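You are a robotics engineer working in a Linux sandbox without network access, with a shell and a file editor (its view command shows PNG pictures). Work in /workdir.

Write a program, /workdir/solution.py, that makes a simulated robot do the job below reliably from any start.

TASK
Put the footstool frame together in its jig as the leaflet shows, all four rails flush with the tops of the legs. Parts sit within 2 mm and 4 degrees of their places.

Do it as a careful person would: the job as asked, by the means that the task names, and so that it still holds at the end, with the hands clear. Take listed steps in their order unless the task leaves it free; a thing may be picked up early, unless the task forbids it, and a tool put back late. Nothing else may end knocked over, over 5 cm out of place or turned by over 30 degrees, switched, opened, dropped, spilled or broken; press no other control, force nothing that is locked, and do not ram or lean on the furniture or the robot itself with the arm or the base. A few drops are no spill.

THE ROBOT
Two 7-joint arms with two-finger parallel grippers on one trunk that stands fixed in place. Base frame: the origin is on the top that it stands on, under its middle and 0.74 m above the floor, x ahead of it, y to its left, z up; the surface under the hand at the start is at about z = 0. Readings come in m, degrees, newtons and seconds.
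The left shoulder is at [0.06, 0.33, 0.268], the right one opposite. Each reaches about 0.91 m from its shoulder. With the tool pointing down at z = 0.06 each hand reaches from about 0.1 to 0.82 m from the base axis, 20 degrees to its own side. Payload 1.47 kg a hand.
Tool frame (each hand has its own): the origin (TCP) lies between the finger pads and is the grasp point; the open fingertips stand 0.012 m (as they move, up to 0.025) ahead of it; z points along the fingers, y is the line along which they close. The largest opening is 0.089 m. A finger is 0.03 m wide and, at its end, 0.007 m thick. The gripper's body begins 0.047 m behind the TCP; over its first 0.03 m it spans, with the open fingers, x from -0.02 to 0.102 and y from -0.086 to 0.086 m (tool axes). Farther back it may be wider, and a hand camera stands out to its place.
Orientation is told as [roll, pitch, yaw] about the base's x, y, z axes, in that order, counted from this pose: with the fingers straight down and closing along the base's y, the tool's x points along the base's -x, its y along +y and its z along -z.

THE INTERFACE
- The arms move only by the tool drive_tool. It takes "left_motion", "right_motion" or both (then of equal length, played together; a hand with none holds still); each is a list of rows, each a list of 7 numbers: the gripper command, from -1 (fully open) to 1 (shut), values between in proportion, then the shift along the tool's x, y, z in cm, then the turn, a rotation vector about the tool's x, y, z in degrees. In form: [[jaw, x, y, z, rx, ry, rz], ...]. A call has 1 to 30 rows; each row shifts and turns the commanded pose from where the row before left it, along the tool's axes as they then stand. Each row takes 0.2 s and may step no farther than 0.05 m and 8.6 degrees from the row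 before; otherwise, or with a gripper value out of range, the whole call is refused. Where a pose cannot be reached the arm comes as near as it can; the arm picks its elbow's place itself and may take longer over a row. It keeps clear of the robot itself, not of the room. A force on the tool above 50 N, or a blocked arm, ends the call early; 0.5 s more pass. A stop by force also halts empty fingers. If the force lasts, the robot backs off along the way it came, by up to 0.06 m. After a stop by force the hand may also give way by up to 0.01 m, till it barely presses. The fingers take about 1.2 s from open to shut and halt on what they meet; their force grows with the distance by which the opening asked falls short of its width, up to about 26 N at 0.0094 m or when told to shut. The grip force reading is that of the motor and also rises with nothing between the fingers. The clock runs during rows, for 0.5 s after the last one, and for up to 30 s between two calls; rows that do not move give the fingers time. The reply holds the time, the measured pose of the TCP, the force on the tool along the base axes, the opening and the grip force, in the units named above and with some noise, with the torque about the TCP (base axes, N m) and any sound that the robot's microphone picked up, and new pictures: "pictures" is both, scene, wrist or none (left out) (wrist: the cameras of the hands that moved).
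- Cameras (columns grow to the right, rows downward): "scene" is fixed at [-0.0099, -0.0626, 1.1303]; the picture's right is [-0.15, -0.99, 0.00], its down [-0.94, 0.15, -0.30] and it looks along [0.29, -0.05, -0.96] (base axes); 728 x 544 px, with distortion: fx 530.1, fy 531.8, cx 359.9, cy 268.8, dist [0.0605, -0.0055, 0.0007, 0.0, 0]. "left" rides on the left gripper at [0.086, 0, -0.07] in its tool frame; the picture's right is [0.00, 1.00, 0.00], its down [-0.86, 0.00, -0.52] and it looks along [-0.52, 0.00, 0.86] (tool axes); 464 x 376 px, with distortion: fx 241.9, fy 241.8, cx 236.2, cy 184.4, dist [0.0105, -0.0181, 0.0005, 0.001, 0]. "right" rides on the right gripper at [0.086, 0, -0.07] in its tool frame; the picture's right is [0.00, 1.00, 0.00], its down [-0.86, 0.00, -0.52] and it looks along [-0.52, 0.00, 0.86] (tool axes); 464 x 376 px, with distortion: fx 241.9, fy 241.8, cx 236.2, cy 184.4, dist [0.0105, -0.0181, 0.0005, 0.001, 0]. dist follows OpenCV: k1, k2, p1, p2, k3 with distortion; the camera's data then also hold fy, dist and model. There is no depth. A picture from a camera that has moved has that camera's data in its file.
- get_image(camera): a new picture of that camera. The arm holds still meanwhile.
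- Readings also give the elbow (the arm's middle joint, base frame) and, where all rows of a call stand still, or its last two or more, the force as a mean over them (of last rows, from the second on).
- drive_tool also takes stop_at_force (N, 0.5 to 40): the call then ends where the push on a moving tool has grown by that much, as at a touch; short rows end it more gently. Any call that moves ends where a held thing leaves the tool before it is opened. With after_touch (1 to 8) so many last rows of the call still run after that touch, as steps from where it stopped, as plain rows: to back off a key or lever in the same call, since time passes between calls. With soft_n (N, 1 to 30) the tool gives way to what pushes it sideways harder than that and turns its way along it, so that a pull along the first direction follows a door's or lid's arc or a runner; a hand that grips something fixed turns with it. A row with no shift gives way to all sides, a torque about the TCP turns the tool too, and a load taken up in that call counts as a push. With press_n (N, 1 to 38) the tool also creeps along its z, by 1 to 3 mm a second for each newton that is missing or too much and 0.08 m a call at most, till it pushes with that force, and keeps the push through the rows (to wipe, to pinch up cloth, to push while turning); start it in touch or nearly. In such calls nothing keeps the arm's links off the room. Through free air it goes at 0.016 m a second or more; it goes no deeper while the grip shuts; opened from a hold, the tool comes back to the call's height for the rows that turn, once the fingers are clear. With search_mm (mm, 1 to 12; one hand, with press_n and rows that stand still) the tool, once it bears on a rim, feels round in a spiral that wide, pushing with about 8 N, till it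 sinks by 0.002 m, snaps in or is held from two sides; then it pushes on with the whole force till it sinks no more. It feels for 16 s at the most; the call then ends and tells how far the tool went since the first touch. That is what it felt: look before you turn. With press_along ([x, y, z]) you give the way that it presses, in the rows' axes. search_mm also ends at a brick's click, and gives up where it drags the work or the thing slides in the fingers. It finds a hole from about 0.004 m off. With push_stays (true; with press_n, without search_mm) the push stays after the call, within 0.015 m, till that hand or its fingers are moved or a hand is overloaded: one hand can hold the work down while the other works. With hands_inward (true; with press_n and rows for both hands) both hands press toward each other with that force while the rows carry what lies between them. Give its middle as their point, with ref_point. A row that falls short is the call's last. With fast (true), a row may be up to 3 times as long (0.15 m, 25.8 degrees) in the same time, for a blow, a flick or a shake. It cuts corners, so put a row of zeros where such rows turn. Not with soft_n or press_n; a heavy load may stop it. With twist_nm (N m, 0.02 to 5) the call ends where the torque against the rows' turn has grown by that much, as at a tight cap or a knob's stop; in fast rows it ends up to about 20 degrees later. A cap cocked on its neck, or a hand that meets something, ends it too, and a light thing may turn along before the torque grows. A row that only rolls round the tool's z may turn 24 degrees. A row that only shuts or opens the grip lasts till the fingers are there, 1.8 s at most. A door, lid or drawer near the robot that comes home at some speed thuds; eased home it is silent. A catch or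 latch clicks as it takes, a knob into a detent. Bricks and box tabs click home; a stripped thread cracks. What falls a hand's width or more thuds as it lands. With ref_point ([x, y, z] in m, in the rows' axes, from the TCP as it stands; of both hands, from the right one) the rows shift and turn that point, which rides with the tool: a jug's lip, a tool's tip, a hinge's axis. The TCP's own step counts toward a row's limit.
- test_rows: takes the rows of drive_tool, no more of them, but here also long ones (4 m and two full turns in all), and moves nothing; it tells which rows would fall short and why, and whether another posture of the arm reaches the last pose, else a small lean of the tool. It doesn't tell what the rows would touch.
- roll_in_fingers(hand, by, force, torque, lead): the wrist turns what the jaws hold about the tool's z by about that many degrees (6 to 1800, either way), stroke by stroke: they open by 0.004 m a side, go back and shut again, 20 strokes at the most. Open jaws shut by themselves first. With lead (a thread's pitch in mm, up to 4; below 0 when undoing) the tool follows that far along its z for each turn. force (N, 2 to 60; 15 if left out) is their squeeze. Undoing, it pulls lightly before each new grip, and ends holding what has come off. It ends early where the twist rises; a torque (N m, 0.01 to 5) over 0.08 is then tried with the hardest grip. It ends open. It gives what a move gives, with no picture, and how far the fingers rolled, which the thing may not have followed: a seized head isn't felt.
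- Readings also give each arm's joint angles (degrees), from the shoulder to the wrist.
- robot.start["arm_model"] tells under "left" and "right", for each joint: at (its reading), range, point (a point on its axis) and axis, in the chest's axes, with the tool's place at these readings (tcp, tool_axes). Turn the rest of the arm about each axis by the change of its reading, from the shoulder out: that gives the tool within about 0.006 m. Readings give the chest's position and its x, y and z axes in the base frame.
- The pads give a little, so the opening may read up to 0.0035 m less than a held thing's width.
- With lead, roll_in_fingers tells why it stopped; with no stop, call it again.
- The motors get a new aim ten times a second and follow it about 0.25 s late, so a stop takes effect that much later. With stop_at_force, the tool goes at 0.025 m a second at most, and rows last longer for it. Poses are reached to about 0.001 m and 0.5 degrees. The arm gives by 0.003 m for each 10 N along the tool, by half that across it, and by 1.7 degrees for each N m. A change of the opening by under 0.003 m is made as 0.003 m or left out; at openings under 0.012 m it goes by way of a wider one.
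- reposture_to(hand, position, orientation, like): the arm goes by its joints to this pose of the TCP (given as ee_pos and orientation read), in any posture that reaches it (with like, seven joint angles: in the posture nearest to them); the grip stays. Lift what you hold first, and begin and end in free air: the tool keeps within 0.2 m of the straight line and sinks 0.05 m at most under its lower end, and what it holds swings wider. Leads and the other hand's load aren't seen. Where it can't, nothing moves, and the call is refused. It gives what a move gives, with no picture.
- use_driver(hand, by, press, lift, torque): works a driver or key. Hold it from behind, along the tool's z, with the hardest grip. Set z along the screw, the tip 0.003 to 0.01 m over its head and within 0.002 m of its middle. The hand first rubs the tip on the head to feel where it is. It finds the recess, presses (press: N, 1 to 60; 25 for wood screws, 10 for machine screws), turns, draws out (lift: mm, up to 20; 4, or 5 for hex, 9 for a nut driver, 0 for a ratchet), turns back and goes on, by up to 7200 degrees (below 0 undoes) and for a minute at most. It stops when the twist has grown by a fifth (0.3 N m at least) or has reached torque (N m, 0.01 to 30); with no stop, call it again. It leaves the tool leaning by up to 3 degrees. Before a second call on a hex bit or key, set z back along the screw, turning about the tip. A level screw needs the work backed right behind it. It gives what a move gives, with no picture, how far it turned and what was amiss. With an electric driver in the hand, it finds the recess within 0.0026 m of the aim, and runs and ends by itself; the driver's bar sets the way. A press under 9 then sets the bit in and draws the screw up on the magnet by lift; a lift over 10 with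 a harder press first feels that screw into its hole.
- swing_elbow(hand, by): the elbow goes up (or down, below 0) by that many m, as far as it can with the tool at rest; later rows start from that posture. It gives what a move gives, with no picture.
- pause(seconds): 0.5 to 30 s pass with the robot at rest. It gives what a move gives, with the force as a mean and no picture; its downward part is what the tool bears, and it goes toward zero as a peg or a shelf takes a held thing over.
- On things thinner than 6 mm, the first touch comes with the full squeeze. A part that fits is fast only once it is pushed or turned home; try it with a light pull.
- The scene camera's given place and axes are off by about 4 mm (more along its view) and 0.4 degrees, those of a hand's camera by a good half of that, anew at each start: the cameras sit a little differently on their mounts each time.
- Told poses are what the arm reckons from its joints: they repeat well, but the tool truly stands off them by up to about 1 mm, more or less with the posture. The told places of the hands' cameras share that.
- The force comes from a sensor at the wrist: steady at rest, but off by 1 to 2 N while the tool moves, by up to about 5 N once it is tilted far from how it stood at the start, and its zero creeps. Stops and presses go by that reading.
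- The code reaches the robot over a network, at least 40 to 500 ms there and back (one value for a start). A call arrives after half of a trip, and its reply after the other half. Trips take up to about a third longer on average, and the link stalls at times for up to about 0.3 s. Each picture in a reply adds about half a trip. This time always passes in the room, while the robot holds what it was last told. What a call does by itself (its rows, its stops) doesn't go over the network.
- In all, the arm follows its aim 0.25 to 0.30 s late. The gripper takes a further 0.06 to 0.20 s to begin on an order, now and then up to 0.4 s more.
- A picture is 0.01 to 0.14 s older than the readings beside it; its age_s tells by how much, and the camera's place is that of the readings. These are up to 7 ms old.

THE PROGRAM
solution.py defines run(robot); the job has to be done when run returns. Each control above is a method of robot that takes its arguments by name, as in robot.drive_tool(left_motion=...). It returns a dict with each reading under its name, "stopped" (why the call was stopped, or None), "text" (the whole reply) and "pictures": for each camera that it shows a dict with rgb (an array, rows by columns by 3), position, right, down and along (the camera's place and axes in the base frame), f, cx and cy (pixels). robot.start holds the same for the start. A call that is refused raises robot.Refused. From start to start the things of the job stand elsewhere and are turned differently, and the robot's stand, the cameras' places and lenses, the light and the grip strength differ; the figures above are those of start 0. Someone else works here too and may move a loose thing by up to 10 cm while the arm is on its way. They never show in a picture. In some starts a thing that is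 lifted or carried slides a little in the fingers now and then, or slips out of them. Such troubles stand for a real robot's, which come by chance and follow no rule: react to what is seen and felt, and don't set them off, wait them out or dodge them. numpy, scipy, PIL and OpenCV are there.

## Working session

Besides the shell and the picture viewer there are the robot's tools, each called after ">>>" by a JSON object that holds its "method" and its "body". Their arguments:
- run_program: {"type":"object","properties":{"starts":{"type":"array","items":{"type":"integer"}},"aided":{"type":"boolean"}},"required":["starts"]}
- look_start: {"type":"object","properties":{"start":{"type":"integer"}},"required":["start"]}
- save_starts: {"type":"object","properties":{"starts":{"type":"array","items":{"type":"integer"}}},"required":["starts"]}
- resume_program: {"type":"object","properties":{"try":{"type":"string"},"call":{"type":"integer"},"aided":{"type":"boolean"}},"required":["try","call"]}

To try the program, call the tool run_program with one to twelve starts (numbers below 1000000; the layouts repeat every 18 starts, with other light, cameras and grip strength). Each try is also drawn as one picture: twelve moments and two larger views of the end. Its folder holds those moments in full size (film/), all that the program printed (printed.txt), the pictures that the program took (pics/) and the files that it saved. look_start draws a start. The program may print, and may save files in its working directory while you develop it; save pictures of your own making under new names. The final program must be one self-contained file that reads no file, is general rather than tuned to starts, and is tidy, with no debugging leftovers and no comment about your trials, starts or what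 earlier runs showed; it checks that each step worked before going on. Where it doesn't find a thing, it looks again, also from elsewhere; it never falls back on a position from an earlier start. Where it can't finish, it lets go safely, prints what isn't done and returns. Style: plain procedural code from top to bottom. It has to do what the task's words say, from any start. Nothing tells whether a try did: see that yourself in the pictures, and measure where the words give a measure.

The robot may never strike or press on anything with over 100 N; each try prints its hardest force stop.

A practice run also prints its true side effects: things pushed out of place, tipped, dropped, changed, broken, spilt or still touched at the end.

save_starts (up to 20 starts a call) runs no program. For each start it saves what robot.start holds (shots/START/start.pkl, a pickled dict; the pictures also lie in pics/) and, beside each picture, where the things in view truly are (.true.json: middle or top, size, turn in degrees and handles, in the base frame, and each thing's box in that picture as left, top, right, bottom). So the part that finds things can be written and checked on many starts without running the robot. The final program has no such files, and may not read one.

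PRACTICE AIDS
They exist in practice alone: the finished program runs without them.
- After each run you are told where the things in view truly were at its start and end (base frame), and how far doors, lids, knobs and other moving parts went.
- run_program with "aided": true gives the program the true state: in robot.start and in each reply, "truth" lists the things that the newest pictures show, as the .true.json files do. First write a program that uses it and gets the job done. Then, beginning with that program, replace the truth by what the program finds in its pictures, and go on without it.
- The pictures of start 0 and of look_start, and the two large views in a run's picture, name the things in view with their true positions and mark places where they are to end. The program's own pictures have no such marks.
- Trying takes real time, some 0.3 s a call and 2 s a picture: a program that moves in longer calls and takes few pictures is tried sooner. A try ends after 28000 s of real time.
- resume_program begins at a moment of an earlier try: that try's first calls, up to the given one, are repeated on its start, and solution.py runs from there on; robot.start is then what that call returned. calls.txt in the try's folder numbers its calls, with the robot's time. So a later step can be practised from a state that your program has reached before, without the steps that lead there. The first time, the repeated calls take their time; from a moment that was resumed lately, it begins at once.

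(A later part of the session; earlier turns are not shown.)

```bash
cd /workdir && cat src/5_task.py
```

```text
# ---------------------------------------------------------------- looking

OPEN = 0.0888
SURVEY = [(-40, 0.30, 0.42, 0, 15), (0, 0.36, 0.42, 0, 15), (35, 0.36, 0.42, 0, 15), (72, 0.30, 0.42, 0, 15),
          (50, 0.34, 0.40, 110, 5), (-20, 0.36, 0.40, -80, 5)]
SECOND_SURVEY = [(-70, 0.30, 0.36, 0, 10), (-30, 0.42, 0.36, 0, 20), (15, 0.46, 0.38, 0, 20), (50, 0.46, 0.36, 0, 10),
                 (60, 0.32, 0.34, 60, 0), (10, 0.26, 0.34, -60, 0)]


def look(job, hand, tag=''):
    job["reading"] = job["robot"].pause(seconds=0.5)
    view = make_view(job, hand, job["robot"].get_image(camera=hand)["pictures"][hand], opening_of(job, hand))
    view["reading"] = tool_of(job, hand)
    keep(tag, view, job)  # dev
    return view


def commanded(view, tool):
    """The pose to ask for so that the tool comes to a pose found in this view."""
    return view["reading"] @ inv(view["tool"]) @ tool


def park(job, hand):
    """Take an empty hand out of the way, and bring its arm back to the usual posture."""
    goal = pose_by_base(job, hand, *PARK)
    if not close(job["aim"][hand], goal, 0.01, 3) and not travel(job, hand, goal):
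        return False
    if np.abs(np.degrees(joints_of(job, hand)) - job["parked"][hand + "_joint angles"]).max() > 12:
        note('reposture', hand, np.degrees(joints_of(job, hand)))  # dev
        reposture(job, hand, goal)
    return True


def tour(job, stations):
    """Views from both hands at the given stations."""
    views = []
    for hand in HANDS:
        park(job, other_hand(hand))
        set_jaw(job, hand, OPEN)
        for station in stations:
            if follow_route(job, hand, pose_by_base(job, hand, *station)):
                views.append(look(job, hand, 'tour'))
        park(job, hand)
    return views


def remeasure(job, views, part):
    """Fit a seated part anew; returns the share of its edges found."""
    kind, pose, others = part["kind"], part["pose"], bodies_of(job, part)
    if kind == "long":
        pose = best_shift(views, [(kind, pose)], others, np.outer(steps(0.003, 0.00025), pose[:3, 0])) @ pose
    spreads = (0.0007, 0.0007, 0.0003 * len(views) ** 0.5, 0.15, 0.15, 1 if kind == "leg" else 0.4)
    pose, share, count = refine(views, kind, pose, spreads, others, (2, 1.5))
    note('remeasure', kind, show(inv(job["jig"]) @ pose), round(share, 2), count)  # dev
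    if share > 0.45 and count > 40:
        part["pose"] = pose
    return share


def astray(job, part):
    """How far a rail in the frame is out lengthwise, as a shift."""
    seat = fitted_seat(job, part["kind"], min(seats(job, part["kind"]), key=lambda seat: apart(seat, part["pose"])[0]))
    return seat[:3, 0] * (inv(seat) @ part["pose"])[0, 3]


def is_home(job, part):
    """Whether a part sits in a seat and flush, with nothing missing beneath it. Until a short rail holds it, a long
    rail has to be true enough lengthwise to take one."""
    kind = part["kind"]
    if any(open_seats(job, other) for other in kinds_before(kind)):
        return False
    level = np.mean([leg["pose"][2, 3] for leg in parts_in(job, "seated", "leg")]) + LEG_HEIGHT / 2
    proud = outline(part)[:, 2].max() - (job["jig"][2, 3] + FRAME_TOP if kind == "leg" else level)
    note('home?', kind, round(min(apart(seat, part["pose"])[0] for seat in seats(job, kind)) * 1000, 1), round(proud * 1000, 1), np.round(astray(job, part) * 1000, 2))  # dev
    if kind == "long" and not parts_in(job, "seated", "short") and np.linalg.norm(astray(job, part)) > 0.0009:
        return False
    return proud < 0.002 and any(apart(seat, part["pose"])[0] < 0.003 for seat in seats(job, kind))


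def take_stock(job, views):
    """Work out from the views what sits in the jig and where the other parts are."""
    job["parts"] = parts_in(job, "seated")
    job["parts"] = [part for part in job["parts"] if remeasure(job, views, part) > 0.6]
    for kind in COUNT:
        for seat in open_seats(job, kind):
            part = {"kind": kind, "pose": seat, "state": "seated"}
            if remeasure(job, views, part) > 0.65:
                job["parts"].append(part)
    find_parts(job, views)
    for part in parts_in(job, "loose"):
        if any(apart(seat, part["pose"])[0] < 0.003 for seat in open_seats(job, part["kind"])) and part["pose"][2, 2] > 0.99:
            part["state"] = "seated"
    for kind in COUNT:
        for part in parts_in(job, "seated", kind):
            part["state"] = "seated" if is_home(job, part) else "loose"


def survey(job):
    """Find everything afresh, looking from more places if something is missing."""
    views = []
    for stations in (SURVEY, SECOND_SURVEY):
        views += tour(job, stations)
        if job["jig"] is None:
            find_jig(job, views)
        if job["jig"] is None:
            continue
        if job["leaflet"] is None:
            job["leaflet"] = find_leaflet(views)
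        take_stock(job, views)
        if len(job["parts"]) == sum(COUNT.values()):
            return


def recheck(job, view, part):
    """Fit a loose part anew in a close view; it counts as lost if it is no longer there."""
    pose, share, count = refine([view], part["kind"], part["pose"], (0.003, 0.003, 0.0005, 0.15, 0.15, 2),
                                bodies_of(job, part), (5, 3, 2, 1.5))
    note('recheck', part["kind"], show(inv(part["pose"]) @ pose), round(share, 2), count)  # dev
    if count > 30 and share > 0.45:
        part["pose"] = pose
        return True
    if count > 60 and share < 0.25:
        part["state"] = "lost"
    return False


# ---------------------------------------------------------------- taking and letting go

def holds(job, hand):
    return abs(opening_of(job, hand) + 0.001 - job["load"][hand]["width"]) < 0.004


def measure_grip(view, part, spreads, reaches, start):
    """A held part's pose in the tool frame, and the share of its edges found there."""
    pose, share, count = refine([view], part["kind"], view["tool"] @ start, spreads, reaches=reaches, frame=view["tool"])
    return inv(view["tool"]) @ pose, share * (count > 15)


def follow_grip(view, part):
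    """Keep track of a held part that may have slid or turned in the fingers; returns whether it was seen."""
    kind, before = part["kind"], part["grip"]
    slides = np.array([shift(x, 0, z) @ turn(Y, pitch) @ before for x in steps(0.024, 0.002)
                       for z in np.arange(-0.004, 0.035, 0.002) for pitch in {*steps(8, 2), *steps(24, 4)}])
    blurred = dict(view, edges=cv2.GaussianBlur(view["edges"], (0, 0), 2.5))
    starts, fits = [before], []
    for slide in slides[np.argsort(-match_scores([blurred], kind, view["tool"] @ slides, 1))[:300]]:
        if len(starts) < 12 and not any(close(inv(slide), inv(start), 0.003, 3) for start in starts):
            starts.append(slide)
    for start in starts:
        grip, share = measure_grip(view, part, (0.003, 0.0003, 0.003, 0.1, 2, 0.15), (5, 3, 2, 1.5), start)
        change = np.dot(apart(inv(grip), inv(before)), (2, 0.004))
        fits.append((share + 0.025 * evidence(view, kind, view["tool"] @ grip) - change + 0.04 * (start is before), share, grip))
    _, share, grip = max(fits, key=lambda fit: fit[0])
    note('grip', show(grip @ inv(before)), round(share, 2), 'local', show(fits[0][2] @ inv(before)), round(fits[0][1], 2))  # dev
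    if close(inv(grip), inv(before), 0.0012, 0.8):
        grip, share = measure_grip(view, part, (0.0005, 0.0003, 0.0002, 0.1, 0.15, 0.15), (2, 1.5), before)
    if share > 0.45:
        part["grip"], part["pose"] = grip, view["tool"] @ grip
    return share > 0.45


def back_away(job, hand):
    drive(job, hand, [job["aim"][hand] @ shift(z=-0.01)], step=0.005)
    drive(job, hand, [job["aim"][hand] @ shift(z=0.01 - BACK_OFF)], step=0.02)


def let_go(job, hand, opening):
    """Open the fingers and draw them off the part."""
    part, job["load"][hand] = job["load"][hand], None
    set_jaw(job, hand, part["width"] + 0.006)
    if opening > part["width"] + 0.009:
        set_jaw(job, hand, opening)
    back_away(job, hand)


def close_on(job, hand, part, grasp, loose):
    """Grip a part that lies between the fingers and see how it sits; returns whether it is held. A part that lay
    loose on something uneven, or hung in the air, may have turned to suit the fingers."""
    set_jaw(job, hand, 0)
    part["grip"], part["width"] = inv(grasp), gripped_width(part["kind"], grasp)
    job["load"][hand] = part
    view = look(job, hand, 'gripped')
    start = inv(view["tool"]) @ part["pose"]
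    start[1, 3] = part["grip"][1, 3]
    spreads = (0.002, 0.001, 0.001, 0.3, 0.7, 0.5) if loose else (0.002, 0.001, 0.0005, 0.2, 0.2, 0.5)
    part["grip"], share = measure_grip(view, part, spreads, (5, 3, 2, 1.5), start)
    note('gripped', opening_of(job, hand), job["reading"][hand + "_grip_force"], show(part["grip"]), round(share, 2), force_of(job, hand))  # dev
    return holds(job, hand)


def take(job, move):
    """Pick up a part; returns whether it is in the hand."""
    hand, part, grasp = move["hand"], move["part"], move["grasp"]
    set_jaw(job, hand, move["opening"])
    if not travel(job, hand, part["pose"] @ grasp @ shift(z=-BACK_OFF)) or not in_reach(job, hand, [part["pose"] @ grasp]):
        return False
    view = look(job, hand, 'above')
    near = [other for other in parts_in(job, "loose") if other is not part and apart(other["pose"], part["pose"])[0] < 0.2]
    for other in near:
        recheck(job, view, other)
    if not recheck(job, view, part) or any(other["state"] == "lost" for other in near):
        part["state"] = "lost"
        return False
    goal, underside = commanded(view, part["pose"] @ grasp), outline(part)[:, 2]
    drive(job, hand, [goal @ shift(z=-BACK_OFF)])
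    if drive(job, hand, [goal], step=0.005, stop_at_force=6) and recheck(job, look(job, hand, 'around'), part):
        if close_on(job, hand, part, grasp, np.abs(part["pose"][2, :3]).max() < 0.9997 or underside.min() > 0.003):
            part["state"] = "held"
            return lift(job, hand, 0.015 + min(0.03, underside.min()))
        job["load"][hand] = None
        set_jaw(job, hand, move["opening"])
    part["state"] = "lost"
    back_away(job, hand)
    return False


def lift(job, hand, by):
    """Raise the held part. One that is a little tilted has its low end raised first, so that it does not bind."""
    part = job["load"][hand]
    pose = job["aim"][hand] @ part["grip"]
    if 1.5 < apart(pose, squared(pose))[1] < 15:
        sunk = moved(pose - squared(pose), SHAPES[part["kind"]]["points"])[:, 2].max()
        drive(job, hand, [raised(squared(pose), sunk) @ inv(part["grip"])], step=0.002, degrees=1, stop_at_force=8)
    return drive(job, hand, [raised(job["aim"][hand], by)], step=0.005) and holds(job, hand)


def bring(job, hand, pose, height):
    """Carry the held part to a height over a pose, and set that right if it slid on the way. Returns the view from
    there, or None if the part is gone or can no longer be brought to the pose."""
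    part = job["load"][hand]
    for _ in range(4):
        grasp = inv(part["grip"])
        if np.isinf(effort(with_hands_parked(job), hand, [pose @ grasp], part["width"] + 0.012, [part], height)[0]) \
                or not travel(job, hand, raised(pose, height) @ grasp) or not holds(job, hand):
            return None
        view = look(job, hand, 'brought')
        if not follow_grip(view, part):
            return None
        if close(grasp, inv(part["grip"]), 0.005, 3):
            return view
    return None


def lower(job, hand, level, step, force):
    """Go straight down to a height of the TCP, or until the push has grown by a force; returns what is left to go."""
    aim = job["aim"][hand]
    if aim[2, 3] > level:
        drive(job, hand, [raised(aim, level - aim[2, 3])], step=step, stop_at_force=force)
    note('lower', round((aim[2, 3] - level) * 1000, 1), '->', round((tool_of(job, hand)[2, 3] - level) * 1000, 1), force_of(job, hand), job["reading"][hand + "_wrist_torque"])  # dev
    return tool_of(job, hand)[2, 3] - level


def lower_to_rest(job, hand, level, force):
    """Go down until the load rests on something; returns how far above the expected height that is."""
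    if lower(job, hand, level + 0.003, 0.002, force) > 0.002:
        return lower(job, hand, level - 0.003, 0.0007, 3) - 0.003
    return lower(job, hand, level - 0.004, 0.0007, 4) - 0.004


def stand_down(job, hand, spot, opening):
    """Put the held part on a spot of the table; returns whether it rests there."""
    part = job["load"][hand]
    view = bring(job, hand, spot, CLEARANCE)
    if view is None:
        return False
    goal = commanded(view, spot @ inv(part["grip"]))
    if not drive(job, hand, [raised(goal, 0.015)], step=0.005, degrees=2, stop_at_force=6) or not holds(job, hand):
        return False
    lower_to_rest(job, hand, goal[2, 3], 5)
    part["pose"], part["state"] = spot, "loose"
    let_go(job, hand, opening)
    return recheck(job, look(job, hand, 'stood'), part)


def pass_over(job, giver, pose, grasp):
    """Pass the held part, brought to a pose in the air, to the other hand; returns whether that one has it now."""
    part, taker = job["load"][giver], other_hand(giver)
    if bring(job, giver, pose, 0.0) is None:
        return False
    offered = dict(part, state="loose")
    job["parts"].append(offered)
    set_jaw(job, taker, gripped_width(part["kind"], grasp) + 0.025)
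    ready = travel(job, taker, part["pose"] @ grasp @ shift(z=-BACK_OFF))
    job["parts"].pop()
    if not ready:
        return False
    for back in (0.04, 0.0, 0.0):
        view = look(job, taker, 'meet')
        pose, share, count = refine([view], part["kind"], part["pose"], (0.002, 0.002, 0.002, 1, 1, 1), reaches=(6, 4, 2, 1.5))
        note('meet', show(inv(part["pose"]) @ pose), share, count)  # dev
        part["pose"] = pose
        if share < 0.4 or not holds(job, giver) \
                or not drive(job, taker, [commanded(view, pose @ grasp @ shift(z=-back))], step=0.005, stop_at_force=5):
            back_away(job, taker)
            return False
    if not close_on(job, taker, part, grasp, True):
        let_go(job, taker, OPEN)
        part.update(offered, state="held")
        return False
    job["load"][giver] = offered
    let_go(job, giver, offered["width"] + 0.02)
    return park(job, giver) and holds(job, taker)


def empty_hand(job, hand):
    """Put what a hand still holds on a free spot of the table, or else gently down where it is."""
    part = job["load"][hand]
    if holds(job, hand):
        drive(job, hand, [raised(job["aim"][hand], 0.04)], step=0.005, stop_at_force=10)
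        park(job, other_hand(hand))
        follow_grip(look(job, hand, 'empty'), part)
        for spot in itertools.islice(any_spots(with_hands_parked(job), hand, part, inv(part["grip"])), 8):
            if not holds(job, hand):
                break
            stand_down(job, hand, spot, part["width"] + 0.02)
            if job["load"][hand] is None:
                return
    if holds(job, hand):
        lower(job, hand, 0.0, 0.005, 4)
        let_go(job, hand, part["width"] + 0.01)
    else:
        note('DROPPED', hand, part["kind"], show(tool_of(job, hand)))  # dev
        job["load"][hand] = None
        drive(job, hand, [raised(job["aim"][hand], 0.06)], step=0.02)
    part["state"] = "lost"


# ---------------------------------------------------------------- seating

RIM = {"leg": JIG_TOP - POCKET_FLOOR, "long": RAIL_HEIGHT, "short": RAIL_HEIGHT}
NOTCH_RIM, NOTCH_LEAD = RAIL_HEIGHT / 2, 0.006


def fitted_seat(job, kind, seat, notches=0.25):
    """A seat moved to suit the parts that are in the jig; a short rail goes by the legs' slots and, with the given
    weight, by the long rails' notches."""
    if kind == "leg":
        return seat
    slots = [moved(part["pose"], [[0, 0, LEG_HEIGHT / 2 - RAIL_HEIGHT / 2]])[0] for part in parts_in(job, "seated", "leg")]
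    crossings = [notch for part in parts_in(job, "seated", "long")
                 for notch in moved(part["pose"], np.outer([-1, 1], NOTCH_AT["long"] * X))]
    joints = []
    for end in moved(seat, np.outer([-1, 1], NOTCH_AT[kind] * X)):
        nearest = [min(points, key=lambda point: np.linalg.norm(point - end)) for points in (slots, crossings) if points]
        joints.append(nearest[0] if kind == "long" else np.average(nearest, axis=0, weights=(1 - notches, notches)))
    way = joints[1] - joints[0]
    return shift(*np.mean(joints, axis=0)[:2], seat[2, 3]) @ turn(Z, np.degrees(np.arctan2(way[1], way[0])))


def sight_frame(job, view, part):
    """Place a view against the jig and measure in it the seated parts close below; returns whether that worked."""
    if not locate(job, view, part):
        return False
    for other in parts_in(job, "seated"):
        if other is not part and apart(other["pose"], view["camera"])[0] < 0.24:
            remeasure(job, [view], other)
    return True


def line_up(job, hand, seat, near, far, aside=0j):
    """Bring the held part over its seat, with its joint on the camera's side and its other joint at these heights;
    returns whether it is there. The seat is only measured while the part is clear of it, as the legs lean at a touch."""
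    part = job["load"][hand]
    kind, tilt = part["kind"], np.degrees((far - near) / (2 * NOTCH_AT["short"])) * np.sign(part["grip"][0, 0])
    for _ in range(4):
        view = look(job, hand, 'seat')
        if not holds(job, hand) or not follow_grip(view, part):
            return False
        if near > RIM[kind]:
            if not sight_frame(job, view, part):
                return False
            part["correction"] = commanded(view, np.eye(4))
        target = fitted_seat(job, kind, seat, 0.25 if near > RIM[kind] else 0.75)
        goal = part["correction"] @ target @ shift(aside.real, aside.imag, (near + far) / 2) @ turn(Y, tilt) @ inv(part["grip"])
        note('line up', show(inv(part["correction"] @ target) @ view["reading"] @ part["grip"]), 'target', show(inv(job["jig"]) @ target))  # dev
        if close(goal, view["reading"], 0.008 if near > RIM[kind] else 0.03, 3):
            drive(job, hand, [raised(goal, 0.003), goal], step=0.0015, degrees=0.5, stop_at_force=5)
            note('   there', show(inv(goal @ part["grip"]) @ tool_of(job, hand) @ part["grip"]))  # dev
            return holds(job, hand)
        drive(job, hand, [raised(goal, 0.004)], step=0.004, degrees=2, stop_at_force=5)
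    return False


def bearing(job, hand):
    """The upward force on the tool, and the torque that would turn a part between the pads."""
    return np.array([force_of(job, hand)[2], job["reading"][hand + "_wrist_torque"] @ tool_of(job, hand)[:3, 1]])


def pass_rim(job, hand, seat, near, far, free):
    """Ease the held part down past the heights of a rim, looking again and aiming a little differently each time
    that it is held up; returns whether it got past."""
    for attempt in range(18):
        aside = 0.00035 * np.sqrt(attempt) * np.exp(2.4j * attempt)
        if not line_up(job, hand, seat, near + 0.0028, far + 0.0028, aside):
            return False
        hover = tool_of(job, hand)[2, 3]
        left = lower(job, hand, hover - 0.0062, 0.0008, 5 + 0.2 * attempt)
        note('TAP', job["load"][hand]["kind"], near, attempt, round(left * 1000, 1), np.round(bearing(job, hand) - free, 2))  # dev
        if not job["reading"]["stopped"] and (np.abs(bearing(job, hand) - free) < (2.2, 0.2)).all():
            return holds(job, hand)
        drive(job, hand, [raised(job["aim"][hand], hover - job["aim"][hand][2, 3])], step=0.003)
    return False


def seen_seated(job, hand, part):
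    """Look at a part that was just put in; returns whether it could be measured there."""
    view = look(job, hand, 'seated')
    return sight_frame(job, view, part) and remeasure(job, [view], part) > 0.55


def seat_load(job, hand):
    """Put the held part into a seat and let go; returns whether it is in. A short rail's notches are led into the
    long rails' one after the other, and a long rail is slid until its notches stand true in the legs."""
    part = job["load"][hand]
    kind = part["kind"]
    seat, cost = best_seat(with_hands_parked(job), hand, part, inv(part["grip"]))
    if np.isinf(cost) or bring(job, hand, seat, RIM[kind] + CLEARANCE) is None:
        return False
    free, rims = bearing(job, hand), [(RIM[kind], RIM[kind])]
    if kind == "short":
        rims += [(NOTCH_RIM, NOTCH_RIM + NOTCH_LEAD), (NOTCH_RIM - NOTCH_LEAD, NOTCH_RIM)]
    if not all(pass_rim(job, hand, seat, near, far, free) for near, far in rims) or not line_up(job, hand, seat, 0.005, 0.005):
        return False
    home = part["correction"] @ seat @ inv(part["grip"])
    if lower_to_rest(job, hand, home[2, 3], 7) > 0.002 or not holds(job, hand):
        return False
    part["pose"], part["state"] = fitted_seat(job, kind, seat, 0.75), "seated"
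    for _ in range(5 if kind == "long" else 0):
        if not seen_seated(job, hand, part) or np.linalg.norm(astray(job, part)) < 0.00025:
            break
        note('true up', np.round(astray(job, part) * 1000, 2))  # dev
        nudge(job, hand, shift(*-0.7 * astray(job, part)))
    let_go(job, hand, part["width"] + 0.02)
    set_jaw(job, hand, OPEN)
    return seen_seated(job, hand, part) and is_home(job, part)


# ---------------------------------------------------------------- the job

def carry_out(job, move):
    hand = move["hand"]
    note('MOVE', hand, move["part"]["kind"], show(move["part"]["pose"]), show(move["grasp"]), round(move["cost"], 1), move["opening"], list(move)[5:])  # dev
    if not park(job, other_hand(hand)) or not take(job, move):
        return False
    if "spot" in move:
        return stand_down(job, hand, move["spot"], move["opening"])
    if "meeting" in move:
        if not pass_over(job, hand, *move["meeting"]):
            return False
        hand = other_hand(hand)
    return seat_load(job, hand)


def assemble(job):
    """Seat the parts in the leaflet's order. After a setback, after taking a part off the jig, and at the end,
    everything is looked at afresh."""
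    surveyed = True
    for _ in range(60):
        if _time.time() - _T0 > _CAP: return note('CAP')  # dev
        kind = next((kind for kind in COUNT if open_seats(job, kind)), None)
        move = next(possible_moves(job, kind), None) if kind else None
        if move is None and surveyed:
            return
        if move is not None:
            part, surveyed = move["part"], False
            before = dict(part)
            if not carry_out(job, move):
                note('FAILED')  # dev
                job["failed"][move["hand"]].append(before["pose"] @ move["grasp"])
                if part["pose"] is before["pose"] and part["state"] != "lost" and not job["reading"]["stopped"]:
                    continue
            elif not on_jig(job, before):
                continue
            for hand in HANDS:
                if job["load"][hand] is not None:
                    empty_hand(job, hand)
        survey(job)
        surveyed = True


def run(robot):
    job = {"robot": robot, "reading": robot.start, "arms": {hand: arm_model(robot.start, hand) for hand in HANDS},
           "jig": None, "leaflet": None, "parts": [], "load": dict.fromkeys(HANDS), "jaw": dict.fromkeys(HANDS, -1.0),
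           "camera_error": dict.fromkeys(HANDS, np.eye(4)), "failed": {hand: [] for hand in HANDS}}
    job["aim"] = {hand: tool_of(job, hand) for hand in HANDS}
    job["parked"] = {hand + "_joint angles": np.degrees(postures(job["arms"][hand], [pose_by_base(job, hand, *PARK)])[0][0])
                     for hand in HANDS}
    _JOB['job'] = job  # dev
    try:  # dev
        work(job)
    finally:  # dev
        dump()  # dev


def work(job):
    for hand in HANDS:
        drive(job, hand, [raised(job["aim"][hand], PARK[2] - job["aim"][hand][2, 3])])
    for hand in HANDS:
        reposture(job, hand, pose_by_base(job, hand, *PARK))
    survey(job)
    if job["jig"] is None:
        print("Not done: the jig was not found.")
        return
    assemble(job)
    for hand in HANDS:
        park(job, hand)
    missing = [f"{len(open_seats(job, kind))} {NAMES[kind]}" for kind in COUNT if open_seats(job, kind)]
    print("Not done, still to be seated: " + ", ".join(missing) if missing else "The frame is together in its jig.")
```

```bash
cd /workdir && cat src/4_plan.py
```

```text
# ---------------------------------------------------------------- choosing moves

PARK = (-30, 0.27, 0.42)
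SYMMETRY = {"leg": (0, 90, 180, 270), "long": (0, 180), "short": (0, 180)}
BACK_OFF = 0.075


def parts_in(job, state, kind=None):
    return [part for part in job["parts"] if part["state"] == state and kind in (None, part["kind"])]


def kinds_before(kind):
    return list(COUNT)[:list(COUNT).index(kind)]


def seats(job, kind):
    """Where the parts of a kind belong."""
    across, along, level = NOTCH_AT["short"], NOTCH_AT["long"], FRAME_TOP - RAIL_HEIGHT / 2
    places = {"leg": [shift(x, y, FRAME_TOP - LEG_HEIGHT / 2) for x in (across, -across) for y in (-along, along)],
              "long": [shift(x, 0, level) @ turn(Z, 90) for x in (across, -across)],
              "short": [shift(0, y, level) for y in (-along, along)]}
    return [job["jig"] @ place for place in places[kind]]


def open_seats(job, kind):
    return [seat for seat in seats(job, kind)
            if all(apart(seat, part["pose"])[0] > 0.03 for part in parts_in(job, "seated", kind))]


def size_along(kind, directions):
    return np.diff(SHAPES[kind]["bounds"], axis=0)[0] @ np.abs(directions).round()


def outline(part):
    return moved(part["pose"], skin(SHAPES[part["kind"]]["boxes"], 0.006))


def on_jig(job, part):
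    return (np.abs(moved(inv(job["jig"]), outline(part))[:, :2]) < SHAPES["jig"]["bounds"][1, :2] - 0.002).all(1).any()


def free_above(part, others):
    """Whether a part can rise from its pose, or come down to it, without meeting the other parts."""
    cloud = outline(part)[None] + np.arange(0.004, 0.2, 0.007)[:, None, None] * Z
    return not any(inside(SHAPES[other["kind"]]["boxes"] + [[0.002], [-0.002]], moved(inv(other["pose"]), cloud)).any()
                   for other in others if other is not part and apart(other["pose"], part["pose"])[0] < 0.35)


def grasps(kind, pose, seating):
    """Ways to take a part from above: the tool's pose on it, and a cost. Those for seating are deep, nearly along
    the part's upright axis, and keep a rail's nearer end in the camera's sight."""
    found = []
    for (top, side), sign in itertools.product(itertools.permutations(range(3), 2), (1, -1)):
        up, closing, frame = sign * np.eye(3)[top], np.eye(3)[side], np.eye(4)
        frame[:3, :3] = np.column_stack([np.cross(closing, up), closing, up])
        length, width, tall = size_along(kind, frame[:3, :3])
        if width > 0.06 or pose[2, :3] @ up < 0.5 or seating and up[2] < 1:
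            continue
        if tall > 0.1:
            offsets, depths = [0], [0.049]
        elif seating:
            offsets, depths = [0.04, 0.055] if kind == "long" else [0.028], [0.03]
        else:
            offsets, depths = np.linspace(-1, 1, 7) * (length / 2 - 0.02), [0.03, 0.0085][:1 + (tall > 0.02)]
        fingers = finger_boxes(width)
        tips, body = skin(fingers[:1], 1), skin(np.vstack([PALM, fingers[[3, 7]]]), 0.01)
        for yaw, offset, depth, pitch in itertools.product((0, 180), offsets, depths, steps(15 if seating else 45, 15)):
            tool = frame @ turn(Z, yaw) @ shift(-offset, 0, tall / 2) @ turn(Y, pitch) @ DOWN
            reach = tall / 2 - (moved(inv(frame) @ tool, tips)[:, 2]).min()
            tool = shift(*up * (reach - min(depth, tall - 0.003))) @ tool
            if (pose @ tool)[2, 2] < -0.4 and distance_to_box(moved(tool, body), SHAPES[kind]["bounds"]).min() > 0.004:
                found.append((tool, abs(pitch) / 15 + 20 * abs(offset) + 3 * (depth < 0.01)))
    return found


def gripped_width(kind, grasp):
    return size_along(kind, grasp[:3, 1])


def effort(job, hand, tools, opening, skip=(), lift=0.15):
    """For each tool pose, how hard it is to come in, work there and lift away; infinite where it can't be done."""
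    tools, points = np.array(tools).reshape(-1, 4, 4), hand_points(opening)
    cost, backed = np.zeros(len(tools)), tools @ shift(z=-BACK_OFF)
    for poses in (tools, tools @ shift(z=-0.03), backed, raised(tools, lift / 3), raised(tools, lift), raised(backed, lift / 2)):
        left = np.nonzero(np.isfinite(cost))[0]
        if len(left):
            joints, reached = postures(job["arms"][hand], poses[left])
            room = room_for_points(job, hand, poses[left], points, skip)
            arm_room = room_for_arm(job, hand, joints, points)
            spare = np.degrees(np.abs(joints[..., None] - job["arms"][hand]["limits"]).min(2))
            spare = np.minimum(spare[:, :6].min(1), 170 - np.degrees(np.abs(joints[:, 6])))
            here = (0.012 / np.maximum(room, 1e-4) + 0.01 / np.maximum(arm_room, 1e-4) + 20 / (np.abs(spare) + 3)
                    + np.degrees(np.abs(joints[:, 6])) / 200 + np.linalg.norm(poses[left, :3, 3] - job["arms"][hand]["points"][0], axis=1) * 3)
            cost[left] = np.maximum(cost[left], np.where(reached & (room > 0.002) & (arm_room > 0.004) & (spare > 0.5), here, np.inf))
    return cost


def with_hands_parked(job):
    return dict(job, reading={**job["reading"], **job["parked"]})


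def ways_to_take(job, part, seating):
    """The ways in which either hand can take a part, each with the opening to come down with, the easiest first.
    A way that has failed counts as harder, and is given up the second time."""
    found, ways = {}, grasps(part["kind"], part["pose"], seating)
    widths = np.array([gripped_width(part["kind"], grasp) for grasp, _ in ways])
    for hand, width, (spare, extra) in itertools.product(HANDS, set(widths), ((0.02, 0.0), (0.011, 0.5), (0.006, 1.5))):
        index = np.nonzero(widths == width)[0]
        tools = [part["pose"] @ ways[k][0] for k in index]
        for k, tool, cost in zip(index, tools, effort(job, hand, tools, width + spare, [part])):
            failures = sum(close(tool, other, 0.008, 6) for other in job["failed"][hand])
            cost += extra + ways[k][1] + 4 * failures
            if failures < 2 and cost < found.get((hand, k), {"cost": np.inf})["cost"]:
                found[hand, k] = {"cost": cost, "hand": hand, "part": part, "grasp": ways[k][0], "opening": width + spare}
    return sorted(found.values(), key=lambda move: move["cost"])


def in_the_way(job, part):
    """Whether a part lies on the jig, or so near it that the frame would hem it in."""
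    gap = distance_to_box(moved(inv(job["jig"]), outline(part) * [1, 1, 0]), SHAPES["jig"]["bounds"]).min()
    frame = [{"kind": kind, "pose": seat, "state": "seated"} for kind in COUNT for seat in seats(job, kind)]
    return on_jig(job, part) or gap < 0.08 and not ways_to_take(dict(job, parts=frame), part, part["pose"][2, 2] > 0.99)


def best_seat(job, hand, part, grasp):
    """The open seat, turned as suits the hand best with this grasp, and its cost. Far seats are filled first."""
    kind, others = part["kind"], [other for other in parts_in(job, "loose") if other is not part]
    places = [seat @ turn(Z, yaw) for seat in open_seats(job, kind) for yaw in SYMMETRY[kind]]
    costs = effort(job, hand, [place @ grasp for place in places], gripped_width(kind, grasp) + 0.015, [part], lift=0.08)
    for k, place in enumerate(places):
        costs[k] -= 6 * min((apart(place, other["pose"])[0] for other in others if other["kind"] == kind), default=0)
        if not free_above({"kind": kind, "pose": place}, [other for other in others if on_jig(job, other)]):
            costs[k] = np.inf
    return places[costs.argmin()], costs.min()


def seating_moves(job, part):
    """Ways to take a loose part and seat it directly."""
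    moves = []
    for move in ways_to_take(job, part, seating=True):
        if sum(other["hand"] == move["hand"] for other in moves) < 2:
            move["cost"] += best_seat(job, move["hand"], part, move["grasp"])[1] + 6 * apart(part["pose"], job["jig"])[0]
            moves += [move] if np.isfinite(move["cost"]) else []
    return moves


def spots_for(job, hand, part, grasp, rest):
    """Free spots of the table on which a hand can put a part down, turned as told, with this grasp; the easiest first."""
    kind = part["kind"]
    if (rest @ grasp)[2, 2] > -0.3:
        return
    spots = np.array([shift(x, job["jig"][1, 3] + y, size_along(kind, rest[2, :3]) / 2) @ turn(Z, yaw) @ rest
                      for yaw in range(0, 360, 45) for x in np.arange(0.13, 0.54, 0.05) for y in steps(0.55, 0.05)])
    cloud = moved(spots, skin(SHAPES[kind]["bounds"][None], 0.03))
    room = np.min([distance_to_box(moved(inv(pose), cloud), bounds).min(1) for pose, bounds in obstacles(job, [part])], axis=0)
    on_table = (np.abs(cloud[..., :2] - [0.335, job["jig"][1, 3]]) < [0.285, 0.57]).all((1, 2))
    costs = np.where((room > 0.035) & on_table, 0.1 / np.maximum(room, 0.01) + 4 * np.linalg.norm(spots[:, :2, 3] - part["pose"][:2, 3], axis=1), np.inf)
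    best = np.argsort(costs)[:min(250, np.isfinite(costs).sum())]
    costs = costs[best] + effort(job, hand, spots[best] @ grasp, gripped_width(kind, grasp) + 0.02, [part])
    for spot in spots[best][np.argsort(costs)[:min(25, np.isfinite(costs).sum())]]:
        if not in_the_way(job, dict(part, pose=spot)):
            yield spot


def standing_moves(job, part):
    """Ways to take a loose part by any grasp and stand it where it can be taken for seating."""
    for move in [move for move in ways_to_take(job, part, seating=False) if move["grasp"][2, 2] < -0.3][:10]:
        for spot in itertools.islice(spots_for(job, move["hand"], part, move["grasp"], np.eye(4)), 10):
            there = dict(part, pose=spot, state="loose")
            if ways_to_take(dict(job, parts=[there if one is part else one for one in job["parts"]]), there, seating=True):
                yield dict(move, spot=spot)
                break


def any_spots(job, hand, part, grasp):
    """Free spots for a part: upright if the grasp allows, else on a side."""
    sides = [turn(X, 90), turn(X, -90)] + ([turn(Y, 90), turn(Y, -90)] if part["kind"] == "leg" else [turn(X, 180)])
    for rest in [np.eye(4)] + sorted(sides, key=lambda side: (side @ grasp)[2, 2]):
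        yield from itertools.islice(spots_for(job, hand, part, grasp, rest), 4)


def clearing_moves(job, part):
    """Ways to move a part to a free spot."""
    for move in ways_to_take(job, part, seating=False)[:6]:
        for spot in itertools.islice(any_spots(job, move["hand"], part, move["grasp"]), 1):
            yield dict(move, spot=spot)


def with_hand_at(job, hand, joints, opening):
    return dict(job, reading={**job["reading"], hand + "_joint angles": np.degrees(joints), hand + "_gripper_width": opening})


def best_meeting(job, giver, part, grasp):
    """A pose in the air, low over free table if may be, at which the other hand can take a part over with a grasp
    for seating, and that grasp."""
    taker, kind, width = other_hand(giver), part["kind"], gripped_width(part["kind"], grasp)
    seconds = [second for second, _ in grasps(kind, np.eye(4), seating=True) if abs(second[2, 2]) > 0.99
               and np.linalg.norm((second - grasp)[:3, 3]) > 0.06 and best_seat(job, taker, part, second)[1] < np.inf]
    turns = [turn(Z, yaw) @ turn(Y, tilt) @ turn(X, roll) @ turn(Y, 90 * (kind == "leg")) for yaw in range(0, 360, 30)
             for tilt in ((-45, -90) if kind == "leg" else (0,)) for roll in range(0, 360, 90 if kind == "leg" else 15)]
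    leans = np.array([max((pose @ grasp)[2, 2], -pose[2, 2]) for pose in turns])
    poses = np.array([shift(x, y, z) @ pose for pose, lean in zip(turns, leans) if lean < leans.min() + 0.15
                      for x in (0.28, 0.4) for y in steps(0.42, 0.07) for z in (0.09, 0.15, 0.24, 0.34)])
    room = room_for_points(job, giver, poses, skin(SHAPES[kind]["bounds"][None], 0.03), [part])
    over_jig = distance_to_box(moved(inv(job["jig"]), poses[:, :3, 3] * [1, 1, 0]), SHAPES["jig"]["bounds"]) < 0.1
    way = np.linalg.norm(poses[:, :2, 3] - part["pose"][:2, 3], axis=1)
    costs = np.where(room > 0.03, 15 * poses[:, 2, 3] + 5 * over_jig + 12 * way, np.inf)
    costs[room > 0.03] += effort(job, giver, poses[room > 0.03] @ grasp, width + 0.03, [part], lift=0.0)
    best = np.argsort(costs)[:min(500, np.isfinite(costs).sum())]
    options = [(cost, pose, second) for second in seconds for pose, cost in zip(
        poses[best], costs[best] + effort(job, taker, poses[best] @ second, gripped_width(kind, second) + 0.03, [part], lift=0.0))]
    for cost, pose, second in sorted(options, key=lambda option: option[0])[:30]:
        there = with_hand_at(job, giver, postures(job["arms"][giver], [pose @ grasp])[0][0], width + 0.02)
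        if np.isfinite(cost + effort(there, taker, [pose @ second], gripped_width(kind, second) + 0.025, [part], lift=0.0)[0]):
            return pose, second
    return None


def passing_moves(job, part):
    """Ways to take a loose part and turn it upright by passing it to the other hand."""
    moves = [move for move in ways_to_take(job, part, seating=False) if np.linalg.norm(move["grasp"][:3, 3]) > 0.04]
    for move in moves[:8]:
        meeting = best_meeting(job, move["hand"], part, move["grasp"])
        if meeting is not None:
            yield dict(move, meeting=meeting)


def room_making_moves(job, parts):
    """Ways to take away a neighbour of these parts, loose ones and the nearest first."""
    gaps = [(min(distance_to_box(moved(inv(other["pose"]), outline(part)), SHAPES[other["kind"]]["bounds"]).min()
                 for part in parts) + 0.03 * (other["state"] == "seated"), other)
            for other in job["parts"] if parts and not any(other is part for part in parts)]
    for gap, other in sorted(gaps, key=lambda entry: entry[0]):
        if gap < 0.09 and free_above(other, job["parts"]):
            yield from clearing_moves(job, other)


def possible_moves(job, kind):
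    """Moves toward seating one more part of a kind, parts that lie in the frame's way going first: directly, else by
    way of a better place or grasp, else by first taking away a neighbour."""
    job = with_hands_parked(job)
    strays = [part for part in parts_in(job, "loose") if in_the_way(job, part)]
    for wanted in (strays, parts_in(job, "loose", kind)):
        free = [part for part in wanted if free_above(part, job["parts"])]
        due = [part for part in free if part["kind"] == kind]
        yield from sorted((move for part in due for move in seating_moves(job, part)), key=lambda move: move["cost"])
        for moves, parts in ((standing_moves, free), (passing_moves, due), (clearing_moves, free)):
            for part in parts:
                yield from moves(job, part)
        yield from room_making_moves(job, [part for part in wanted if wanted is not strays or not ways_to_take(job, part, False)])
```

```bash
cd /workdir && for s in 5 14; do echo "=== $s"; grep -E "MOVE|FAILED|DROPPED|no route|hub|side step|out of reach|CAP|not arrived" runs/018_start$s/printed.txt | cut -c1-200; done
```

```text
=== 5
[221|331] MOVE right long (384.4 -333.2 18.7 | 0.03 0.06 175.93) (0.0 0.0 12.9 | 180.00 0.00 180.00) 4.2 0.023 ['spot']
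[292|421] not arrived right [0.0016 0.485 ] stopped in row 7 (right hand): the force on the tool changed by as much as was asked; the commanded pose now lies on the row's line, as far along as the too
[294|424] not arrived right [0.0085 0.2427] stopped in row 6 (right hand): the force on the tool changed by as much as was asked; the commanded pose now lies on the row's line, as far along as the too
[302|439] MOVE right long (201.9 -216.9 18.1 | -0.01 -0.03 -91.17) (117.0 -0.0 16.2 | 180.00 -45.00 -0.00) 11.3 0.032 ['spot']
[316|452] out of reach right right hand would fall short: row 1 (row 1: the arm would meet the robot's body; short by 0.017 m and 0.0 degrees; no clear posture reaches the last pose from here; it does
[316|452] FAILED
[316|455] MOVE right long (201.9 -216.9 18.1 | -0.01 -0.03 -91.17) (117.0 0.0 16.2 | 180.00 -45.00 180.00) 12.1 0.032 ['spot']
[335|476] out of reach right right hand would fall short: row 1 (row 1: the arm would meet the robot's body; short by 0.012 m and 0.0 degrees; no clear posture reaches the last pose from here; it does
[335|476] FAILED
[335|482] MOVE right long (201.9 -216.9 18.1 | -0.01 -0.03 -91.17) (117.0 -0.0 37.7 | 180.00 45.00 -0.00) 12.6 0.032 ['spot']
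[352|501] out of reach right right hand would fall short: row 1 (row 1: the arm would meet the robot's body; short by 0.006 m and 0.0 degrees; no clear posture reaches the last pose from here; it does
[352|501] FAILED
[352|509] MOVE right long (201.9 -216.9 18.1 | -0.01 -0.03 -91.17) (117.0 -0.0 37.7 | 180.00 -45.00 -0.00) 13.2 0.032 ['spot']
[368|522] out of reach right right hand would fall short: row 1 (row 1: the arm would meet the robot's body; short by 0.008 m and 0.0 degrees; no clear posture reaches the last pose from here; it does
[368|522] FAILED
[368|527] MOVE right long (201.9 -216.9 18.1 | -0.01 -0.03 -91.17) (117.0 0.0 37.7 | 180.00 -45.00 180.00) 13.3 0.032 ['spot']
[387|551] out of reach right right hand would fall short: row 1 (row 1: the arm would meet the robot's body; short by 0.006 m and 0.0 degrees; no clear posture reaches the last pose from here; it does
[387|551] FAILED
[387|556] MOVE right long (201.9 -216.9 18.1 | -0.01 -0.03 -91.17) (117.0 -0.0 16.2 | 180.00 -45.00 -0.00) 15.3 0.032 ['spot']
[406|579] out of reach right right hand would fall short: row 1 (row 1: the arm would meet the robot's body; short by 0.016 m and 0.0 degrees; no clear posture reaches the last pose from here; it does
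[406|579] FAILED
[406|582] MOVE right long (201.9 -216.9 18.1 | -0.01 -0.03 -91.17) (117.0 0.0 16.2 | 180.00 -45.00 180.00) 16.1 0.032 ['spot']
[425|606] out of reach right right hand would fall short: row 1 (row 1: the arm would meet the robot's body; short by 0.012 m and 0.0 degrees; no clear posture reaches the last pose from here; it does
[425|606] FAILED
[425|610] MOVE right long (201.9 -216.9 18.1 | -0.01 -0.03 -91.17) (78.0 -0.0 37.7 | 180.00 -45.00 -0.00) 16.2 0.032 ['spot']
[481|690] not arrived right [0.0041 0.1149] stopped in row 8 (right hand): the force on the tool changed by as much as was asked; the commanded pose now lies on the row's line, as far along as the too
[488|705] MOVE right leg (414.3 74.4 75.3 | 0.03 -0.01 -151.77) (0.0 0.0 50.0 | 180.00 0.00 180.00) 4.0 0.06 []
[550|787] not arrived right [0.0043 0.2372] stopped in row 6 (right hand): the force on the tool changed by as much as was asked; the commanded pose now lies on the row's line, as far along as the too
[560|802] MOVE left leg (139.9 -29.3 75.4 | 0.02 0.03 83.21) (0.0 0.0 50.0 | 180.00 0.00 -90.00) 4.4 0.06 []
[603|854] FAILED
[643|918] not arrived left [0.0036 0.1512] stopped in row 8 (left hand): the force on the tool changed by as much as was asked; the commanded pose now lies on the row's line, as far along as the tool 
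[875|1215] MOVE left leg (174.2 99.7 75.3 | -0.01 0.03 -0.04) (0.0 0.0 50.0 | 180.00 0.00 -90.00) 4.8 0.06 []
[968|1322] not arrived left [0.0039 0.1947] stopped in row 10 (left hand): the force on the tool changed by as much as was asked; the commanded pose now lies on the row's line, as far along as the too
[978|1335] MOVE right leg (320.1 142.8 74.7 | -0.05 0.05 81.67) (0.0 0.0 50.0 | 180.00 0.00 -0.00) 4.7 0.06 []
[1044|1418] not arrived right [0.004  0.1187] stopped in row 7 (right hand): the force on the tool changed by as much as was asked; the commanded pose now lies on the row's line, as far along as the t
[1054|1429] MOVE left leg (393.4 214.3 75.2 | -0.03 0.13 5.47) (0.0 0.0 50.0 | 180.00 0.00 -0.00) 6.7 0.06 []
[1116|1505] not arrived left [0.0037 0.0915] stopped in row 11 (left hand): the force on the tool changed by as much as was asked; the commanded pose now lies on the row's line, as far along as the to
[1125|1516] MOVE right long (328.8 -600.6 19.2 | 0.02 0.01 135.18) (-40.0 0.0 12.9 | 180.00 0.00 180.00) 6.0 0.032 []
[1159|1550] not arrived right [ 0.358  94.7243] stopped in row 9 (right hand): the held thing left the tool; the commanded pose is now the measured one
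[1159|1550] FAILED
[1159|1550] DROPPED right long (340.8 -553.0 95.8 | 179.80 0.20 -4.50)
[1371|1814] MOVE right long (316.1 -571.0 19.2 | 0.00 -0.01 159.60) (-40.0 0.0 12.9 | 180.00 0.00 180.00) 5.9 0.032 []
[1461|1917] not arrived right [0.0037 0.3251] stopped in row 10 (right hand): the force on the tool changed by as much as was asked; the commanded pose now lies on the row's line, as far along as the 
[1472|1929] MOVE right long (530.8 -552.1 18.6 | -0.03 0.00 90.32) (-40.0 0.0 12.9 | 180.00 0.00 180.00) 9.6 0.032 []
[1525|1994] FAILED
[1554|2037] not arrived right [0.006  0.3377] stopped in row 6 (right hand): the force on the tool changed by as much as was asked; the commanded pose now lies on the row's line, as far along as the t
[1782|2293] MOVE right long (281.3 100.5 18.2 | -0.04 0.00 -179.99) (-40.0 0.0 12.9 | 180.00 0.00 180.00) 8.4 0.032 []
[1873|2407] not arrived right [0.0059 0.2811] stopped in row 6 (right hand): the force on the tool changed by as much as was asked; the commanded pose now lies on the row's line, as far along as the t
[1885|2420] CAP
=== 14
[108|192] MOVE left long (198.8 -234.3 18.4 | 0.04 0.00 173.91) (-78.0 0.0 12.9 | 180.00 0.00 180.00) 5.7 0.032 ['spot']
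[178|279] not arrived left [0.0027 0.1077] stopped in row 9 (left hand): the force on the tool changed by as much as was asked; the commanded pose now lies on the row's line, as far along as the tool 
[186|297] MOVE left leg (426.7 151.8 75.1 | -0.03 -0.02 30.51) (0.0 0.0 50.0 | 180.00 0.00 -90.00) 3.8 0.06 []
[249|398] not arrived left [0.0024 0.3784] stopped in row 8 (left hand): the force on the tool changed by as much as was asked; the commanded pose now lies on the row's line, as far along as the tool 
[258|414] not arrived left [0.0064 0.2818] stopped in row 6 (left hand): the force on the tool changed by as much as was asked; the commanded pose now lies on the row's line, as far along as the tool 
[268|430] not arrived left [0.0034 0.2656] stopped in row 8 (left hand): the force on the tool changed by as much as was asked; the commanded pose now lies on the row's line, as far along as the tool 
[277|448] not arrived left [0.0028 0.2673] stopped in row 8 (left hand): the force on the tool changed by as much as was asked; the commanded pose now lies on the row's line, as far along as the tool 
[305|503] not arrived left [0.0036 0.0394] stopped in row 11 (left hand): the force on the tool changed by as much as was asked; the commanded pose now lies on the row's line, as far along as the tool
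[315|517] MOVE left leg (406.5 239.2 74.5 | -0.00 -0.05 -0.68) (0.0 0.0 50.0 | 180.00 0.00 -0.00) 4.3 0.06 []
[352|582] no route left (406.8 -155.6 180.3 | 179.61 0.37 -90.33) (407.4 -148.0 212.2 | 179.60 -3.76 -90.27)
[352|582] side step [0. 0.] -0.003419270569590436 -0.003419270569590436
[352|582] hub left 20 0
[352|584] no route left (406.8 -155.6 180.3 | 179.61 0.37 -90.33) (398.4 207.0 420.0 | 180.00 0.00 -20.00)
[352|584] hub left 20 90
[352|586] no route left (406.8 -155.6 180.3 | 179.61 0.37 -90.33) (398.4 207.0 420.0 | -180.00 0.00 -110.00)
[352|586] hub left 20 -90
[352|588] no route left (406.8 -155.6 180.3 | 179.61 0.37 -90.33) (398.4 207.0 420.0 | 180.00 0.00 70.00)
[352|588] hub left -20 0
[352|590] no route left (406.8 -155.6 180.3 | 179.61 0.37 -90.33) (398.4 453.2 420.0 | 180.00 0.00 20.00)
[352|590] hub left -20 90
[352|592] no route left (406.8 -155.6 180.3 | 179.61 0.37 -90.33) (398.4 453.2 420.0 | 180.00 0.00 -70.00)
[352|592] hub left -20 -90
[352|594] no route left (406.8 -155.6 180.3 | 179.61 0.37 -90.33) (398.4 453.2 420.0 | 180.00 0.00 110.00)
[352|594] FAILED
[390|652] not arrived left [0.003  0.0883] stopped in row 9 (left hand): the force on the tool changed by as much as was asked; the commanded pose now lies on the row's line, as far along as the tool 
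[499|785] MOVE right leg (322.3 216.7 75.1 | 0.01 -0.02 2.95) (0.0 0.0 50.0 | 180.00 0.00 90.00) 3.6 0.06 []
[573|887] not arrived right [0.0039 0.1606] stopped in row 7 (right hand): the force on the tool changed by as much as was asked; the commanded pose now lies on the row's line, as far along as the too
[582|900] MOVE left leg (382.3 349.9 74.8 | -0.01 -0.03 -0.21) (0.0 0.0 50.0 | 180.00 0.00 -0.00) 4.6 0.06 []
[645|985] not arrived left [0.0037 0.0859] stopped in row 7 (left hand): the force on the tool changed by as much as was asked; the commanded pose now lies on the row's line, as far along as the tool 
[654|995] MOVE left leg (82.3 192.3 74.7 | -0.00 -0.02 166.35) (0.0 0.0 53.1 | 180.00 15.00 90.00) 8.6 0.06 []
[710|1078] not arrived left [0.0045 0.1204] stopped in row 8 (left hand): the force on the tool changed by as much as was asked; the commanded pose now lies on the row's line, as far along as the tool
[719|1090] MOVE right long (384.0 -301.3 18.8 | -0.03 -0.01 -1.68) (40.0 -0.0 12.9 | 180.00 0.00 -0.00) 4.6 0.032 []
[803|1206] not arrived right [0.0034 0.3372] stopped in row 11 (right hand): the force on the tool changed by as much as was asked; the commanded pose now lies on the row's line, as far along as the t
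[815|1221] FAILED
[923|1340] MOVE right long (256.4 -50.3 144.2 | 0.08 0.01 90.08) (40.0 -0.0 12.9 | 180.00 0.00 -0.00) 3.2 0.032 []
[992|1426] not arrived right [0.0025 0.1726] stopped in row 10 (right hand): the force on the tool changed by as much as was asked; the commanded pose now lies on the row's line, as far along as the t
[1004|1440] FAILED
[1110|1558] MOVE left long (256.6 -50.8 144.5 | 0.06 -0.01 90.02) (-40.0 0.0 12.9 | 180.00 0.00 180.00) 3.4 0.032 []
[1179|1647] not arrived left [0.0047 0.0628] stopped in row 7 (left hand): the force on the tool changed by as much as was asked; the commanded pose now lies on the row's line, as far along as the too
[1295|1787] MOVE left long (432.8 449.7 17.7 | 0.00 0.02 -179.70) (-40.0 0.0 12.9 | 180.00 0.00 180.00) 9.8 0.032 []
[1332|1820] not arrived left [ 0.4178 48.1658] stopped in row 8 (left hand): the held thing left the tool; the commanded pose is now the measured one
[1332|1820] FAILED
[1332|1820] DROPPED left long (421.0 404.5 60.7 | -179.60 -0.10 -41.70)
[1436|1935] MOVE left long (387.5 435.8 5.4 | -90.00 0.02 156.08) (-39.0 -21.3 0.0 | 90.00 0.00 180.00) 4.3 0.055999999999999994 ['meeting']
[1570|2089] not arrived right [0.0043 0.1247] stopped in row 8 (right hand): the force on the tool changed by as much as was asked; the commanded pose now lies on the row's line, as far along as the t
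[1582|2102] MOVE right short (345.3 -356.6 18.2 | -0.01 -0.00 -7.40) (28.0 -0.0 12.9 | 180.00 0.00 -0.00) 6.1 0.023 []
[1795|2469] not arrived right [0.0043 0.4934] stopped in row 7 (right hand): the force on the tool changed by as much as was asked; the commanded pose now lies on the row's line, as far along as the t
[1797|2473] not arrived right [0.0047 0.2028] stopped in row 4 (right hand): the force on the tool changed by as much as was asked; the commanded pose now lies on the row's line, as far along as the t
[1799|2476] not arrived right [0.0117 0.3868] stopped in row 4 (right hand): the force on the tool changed by as much as was asked; the commanded pose now lies on the row's line, as far along as the t
[1799|2476] FAILED
[1942|2642] CAP
```

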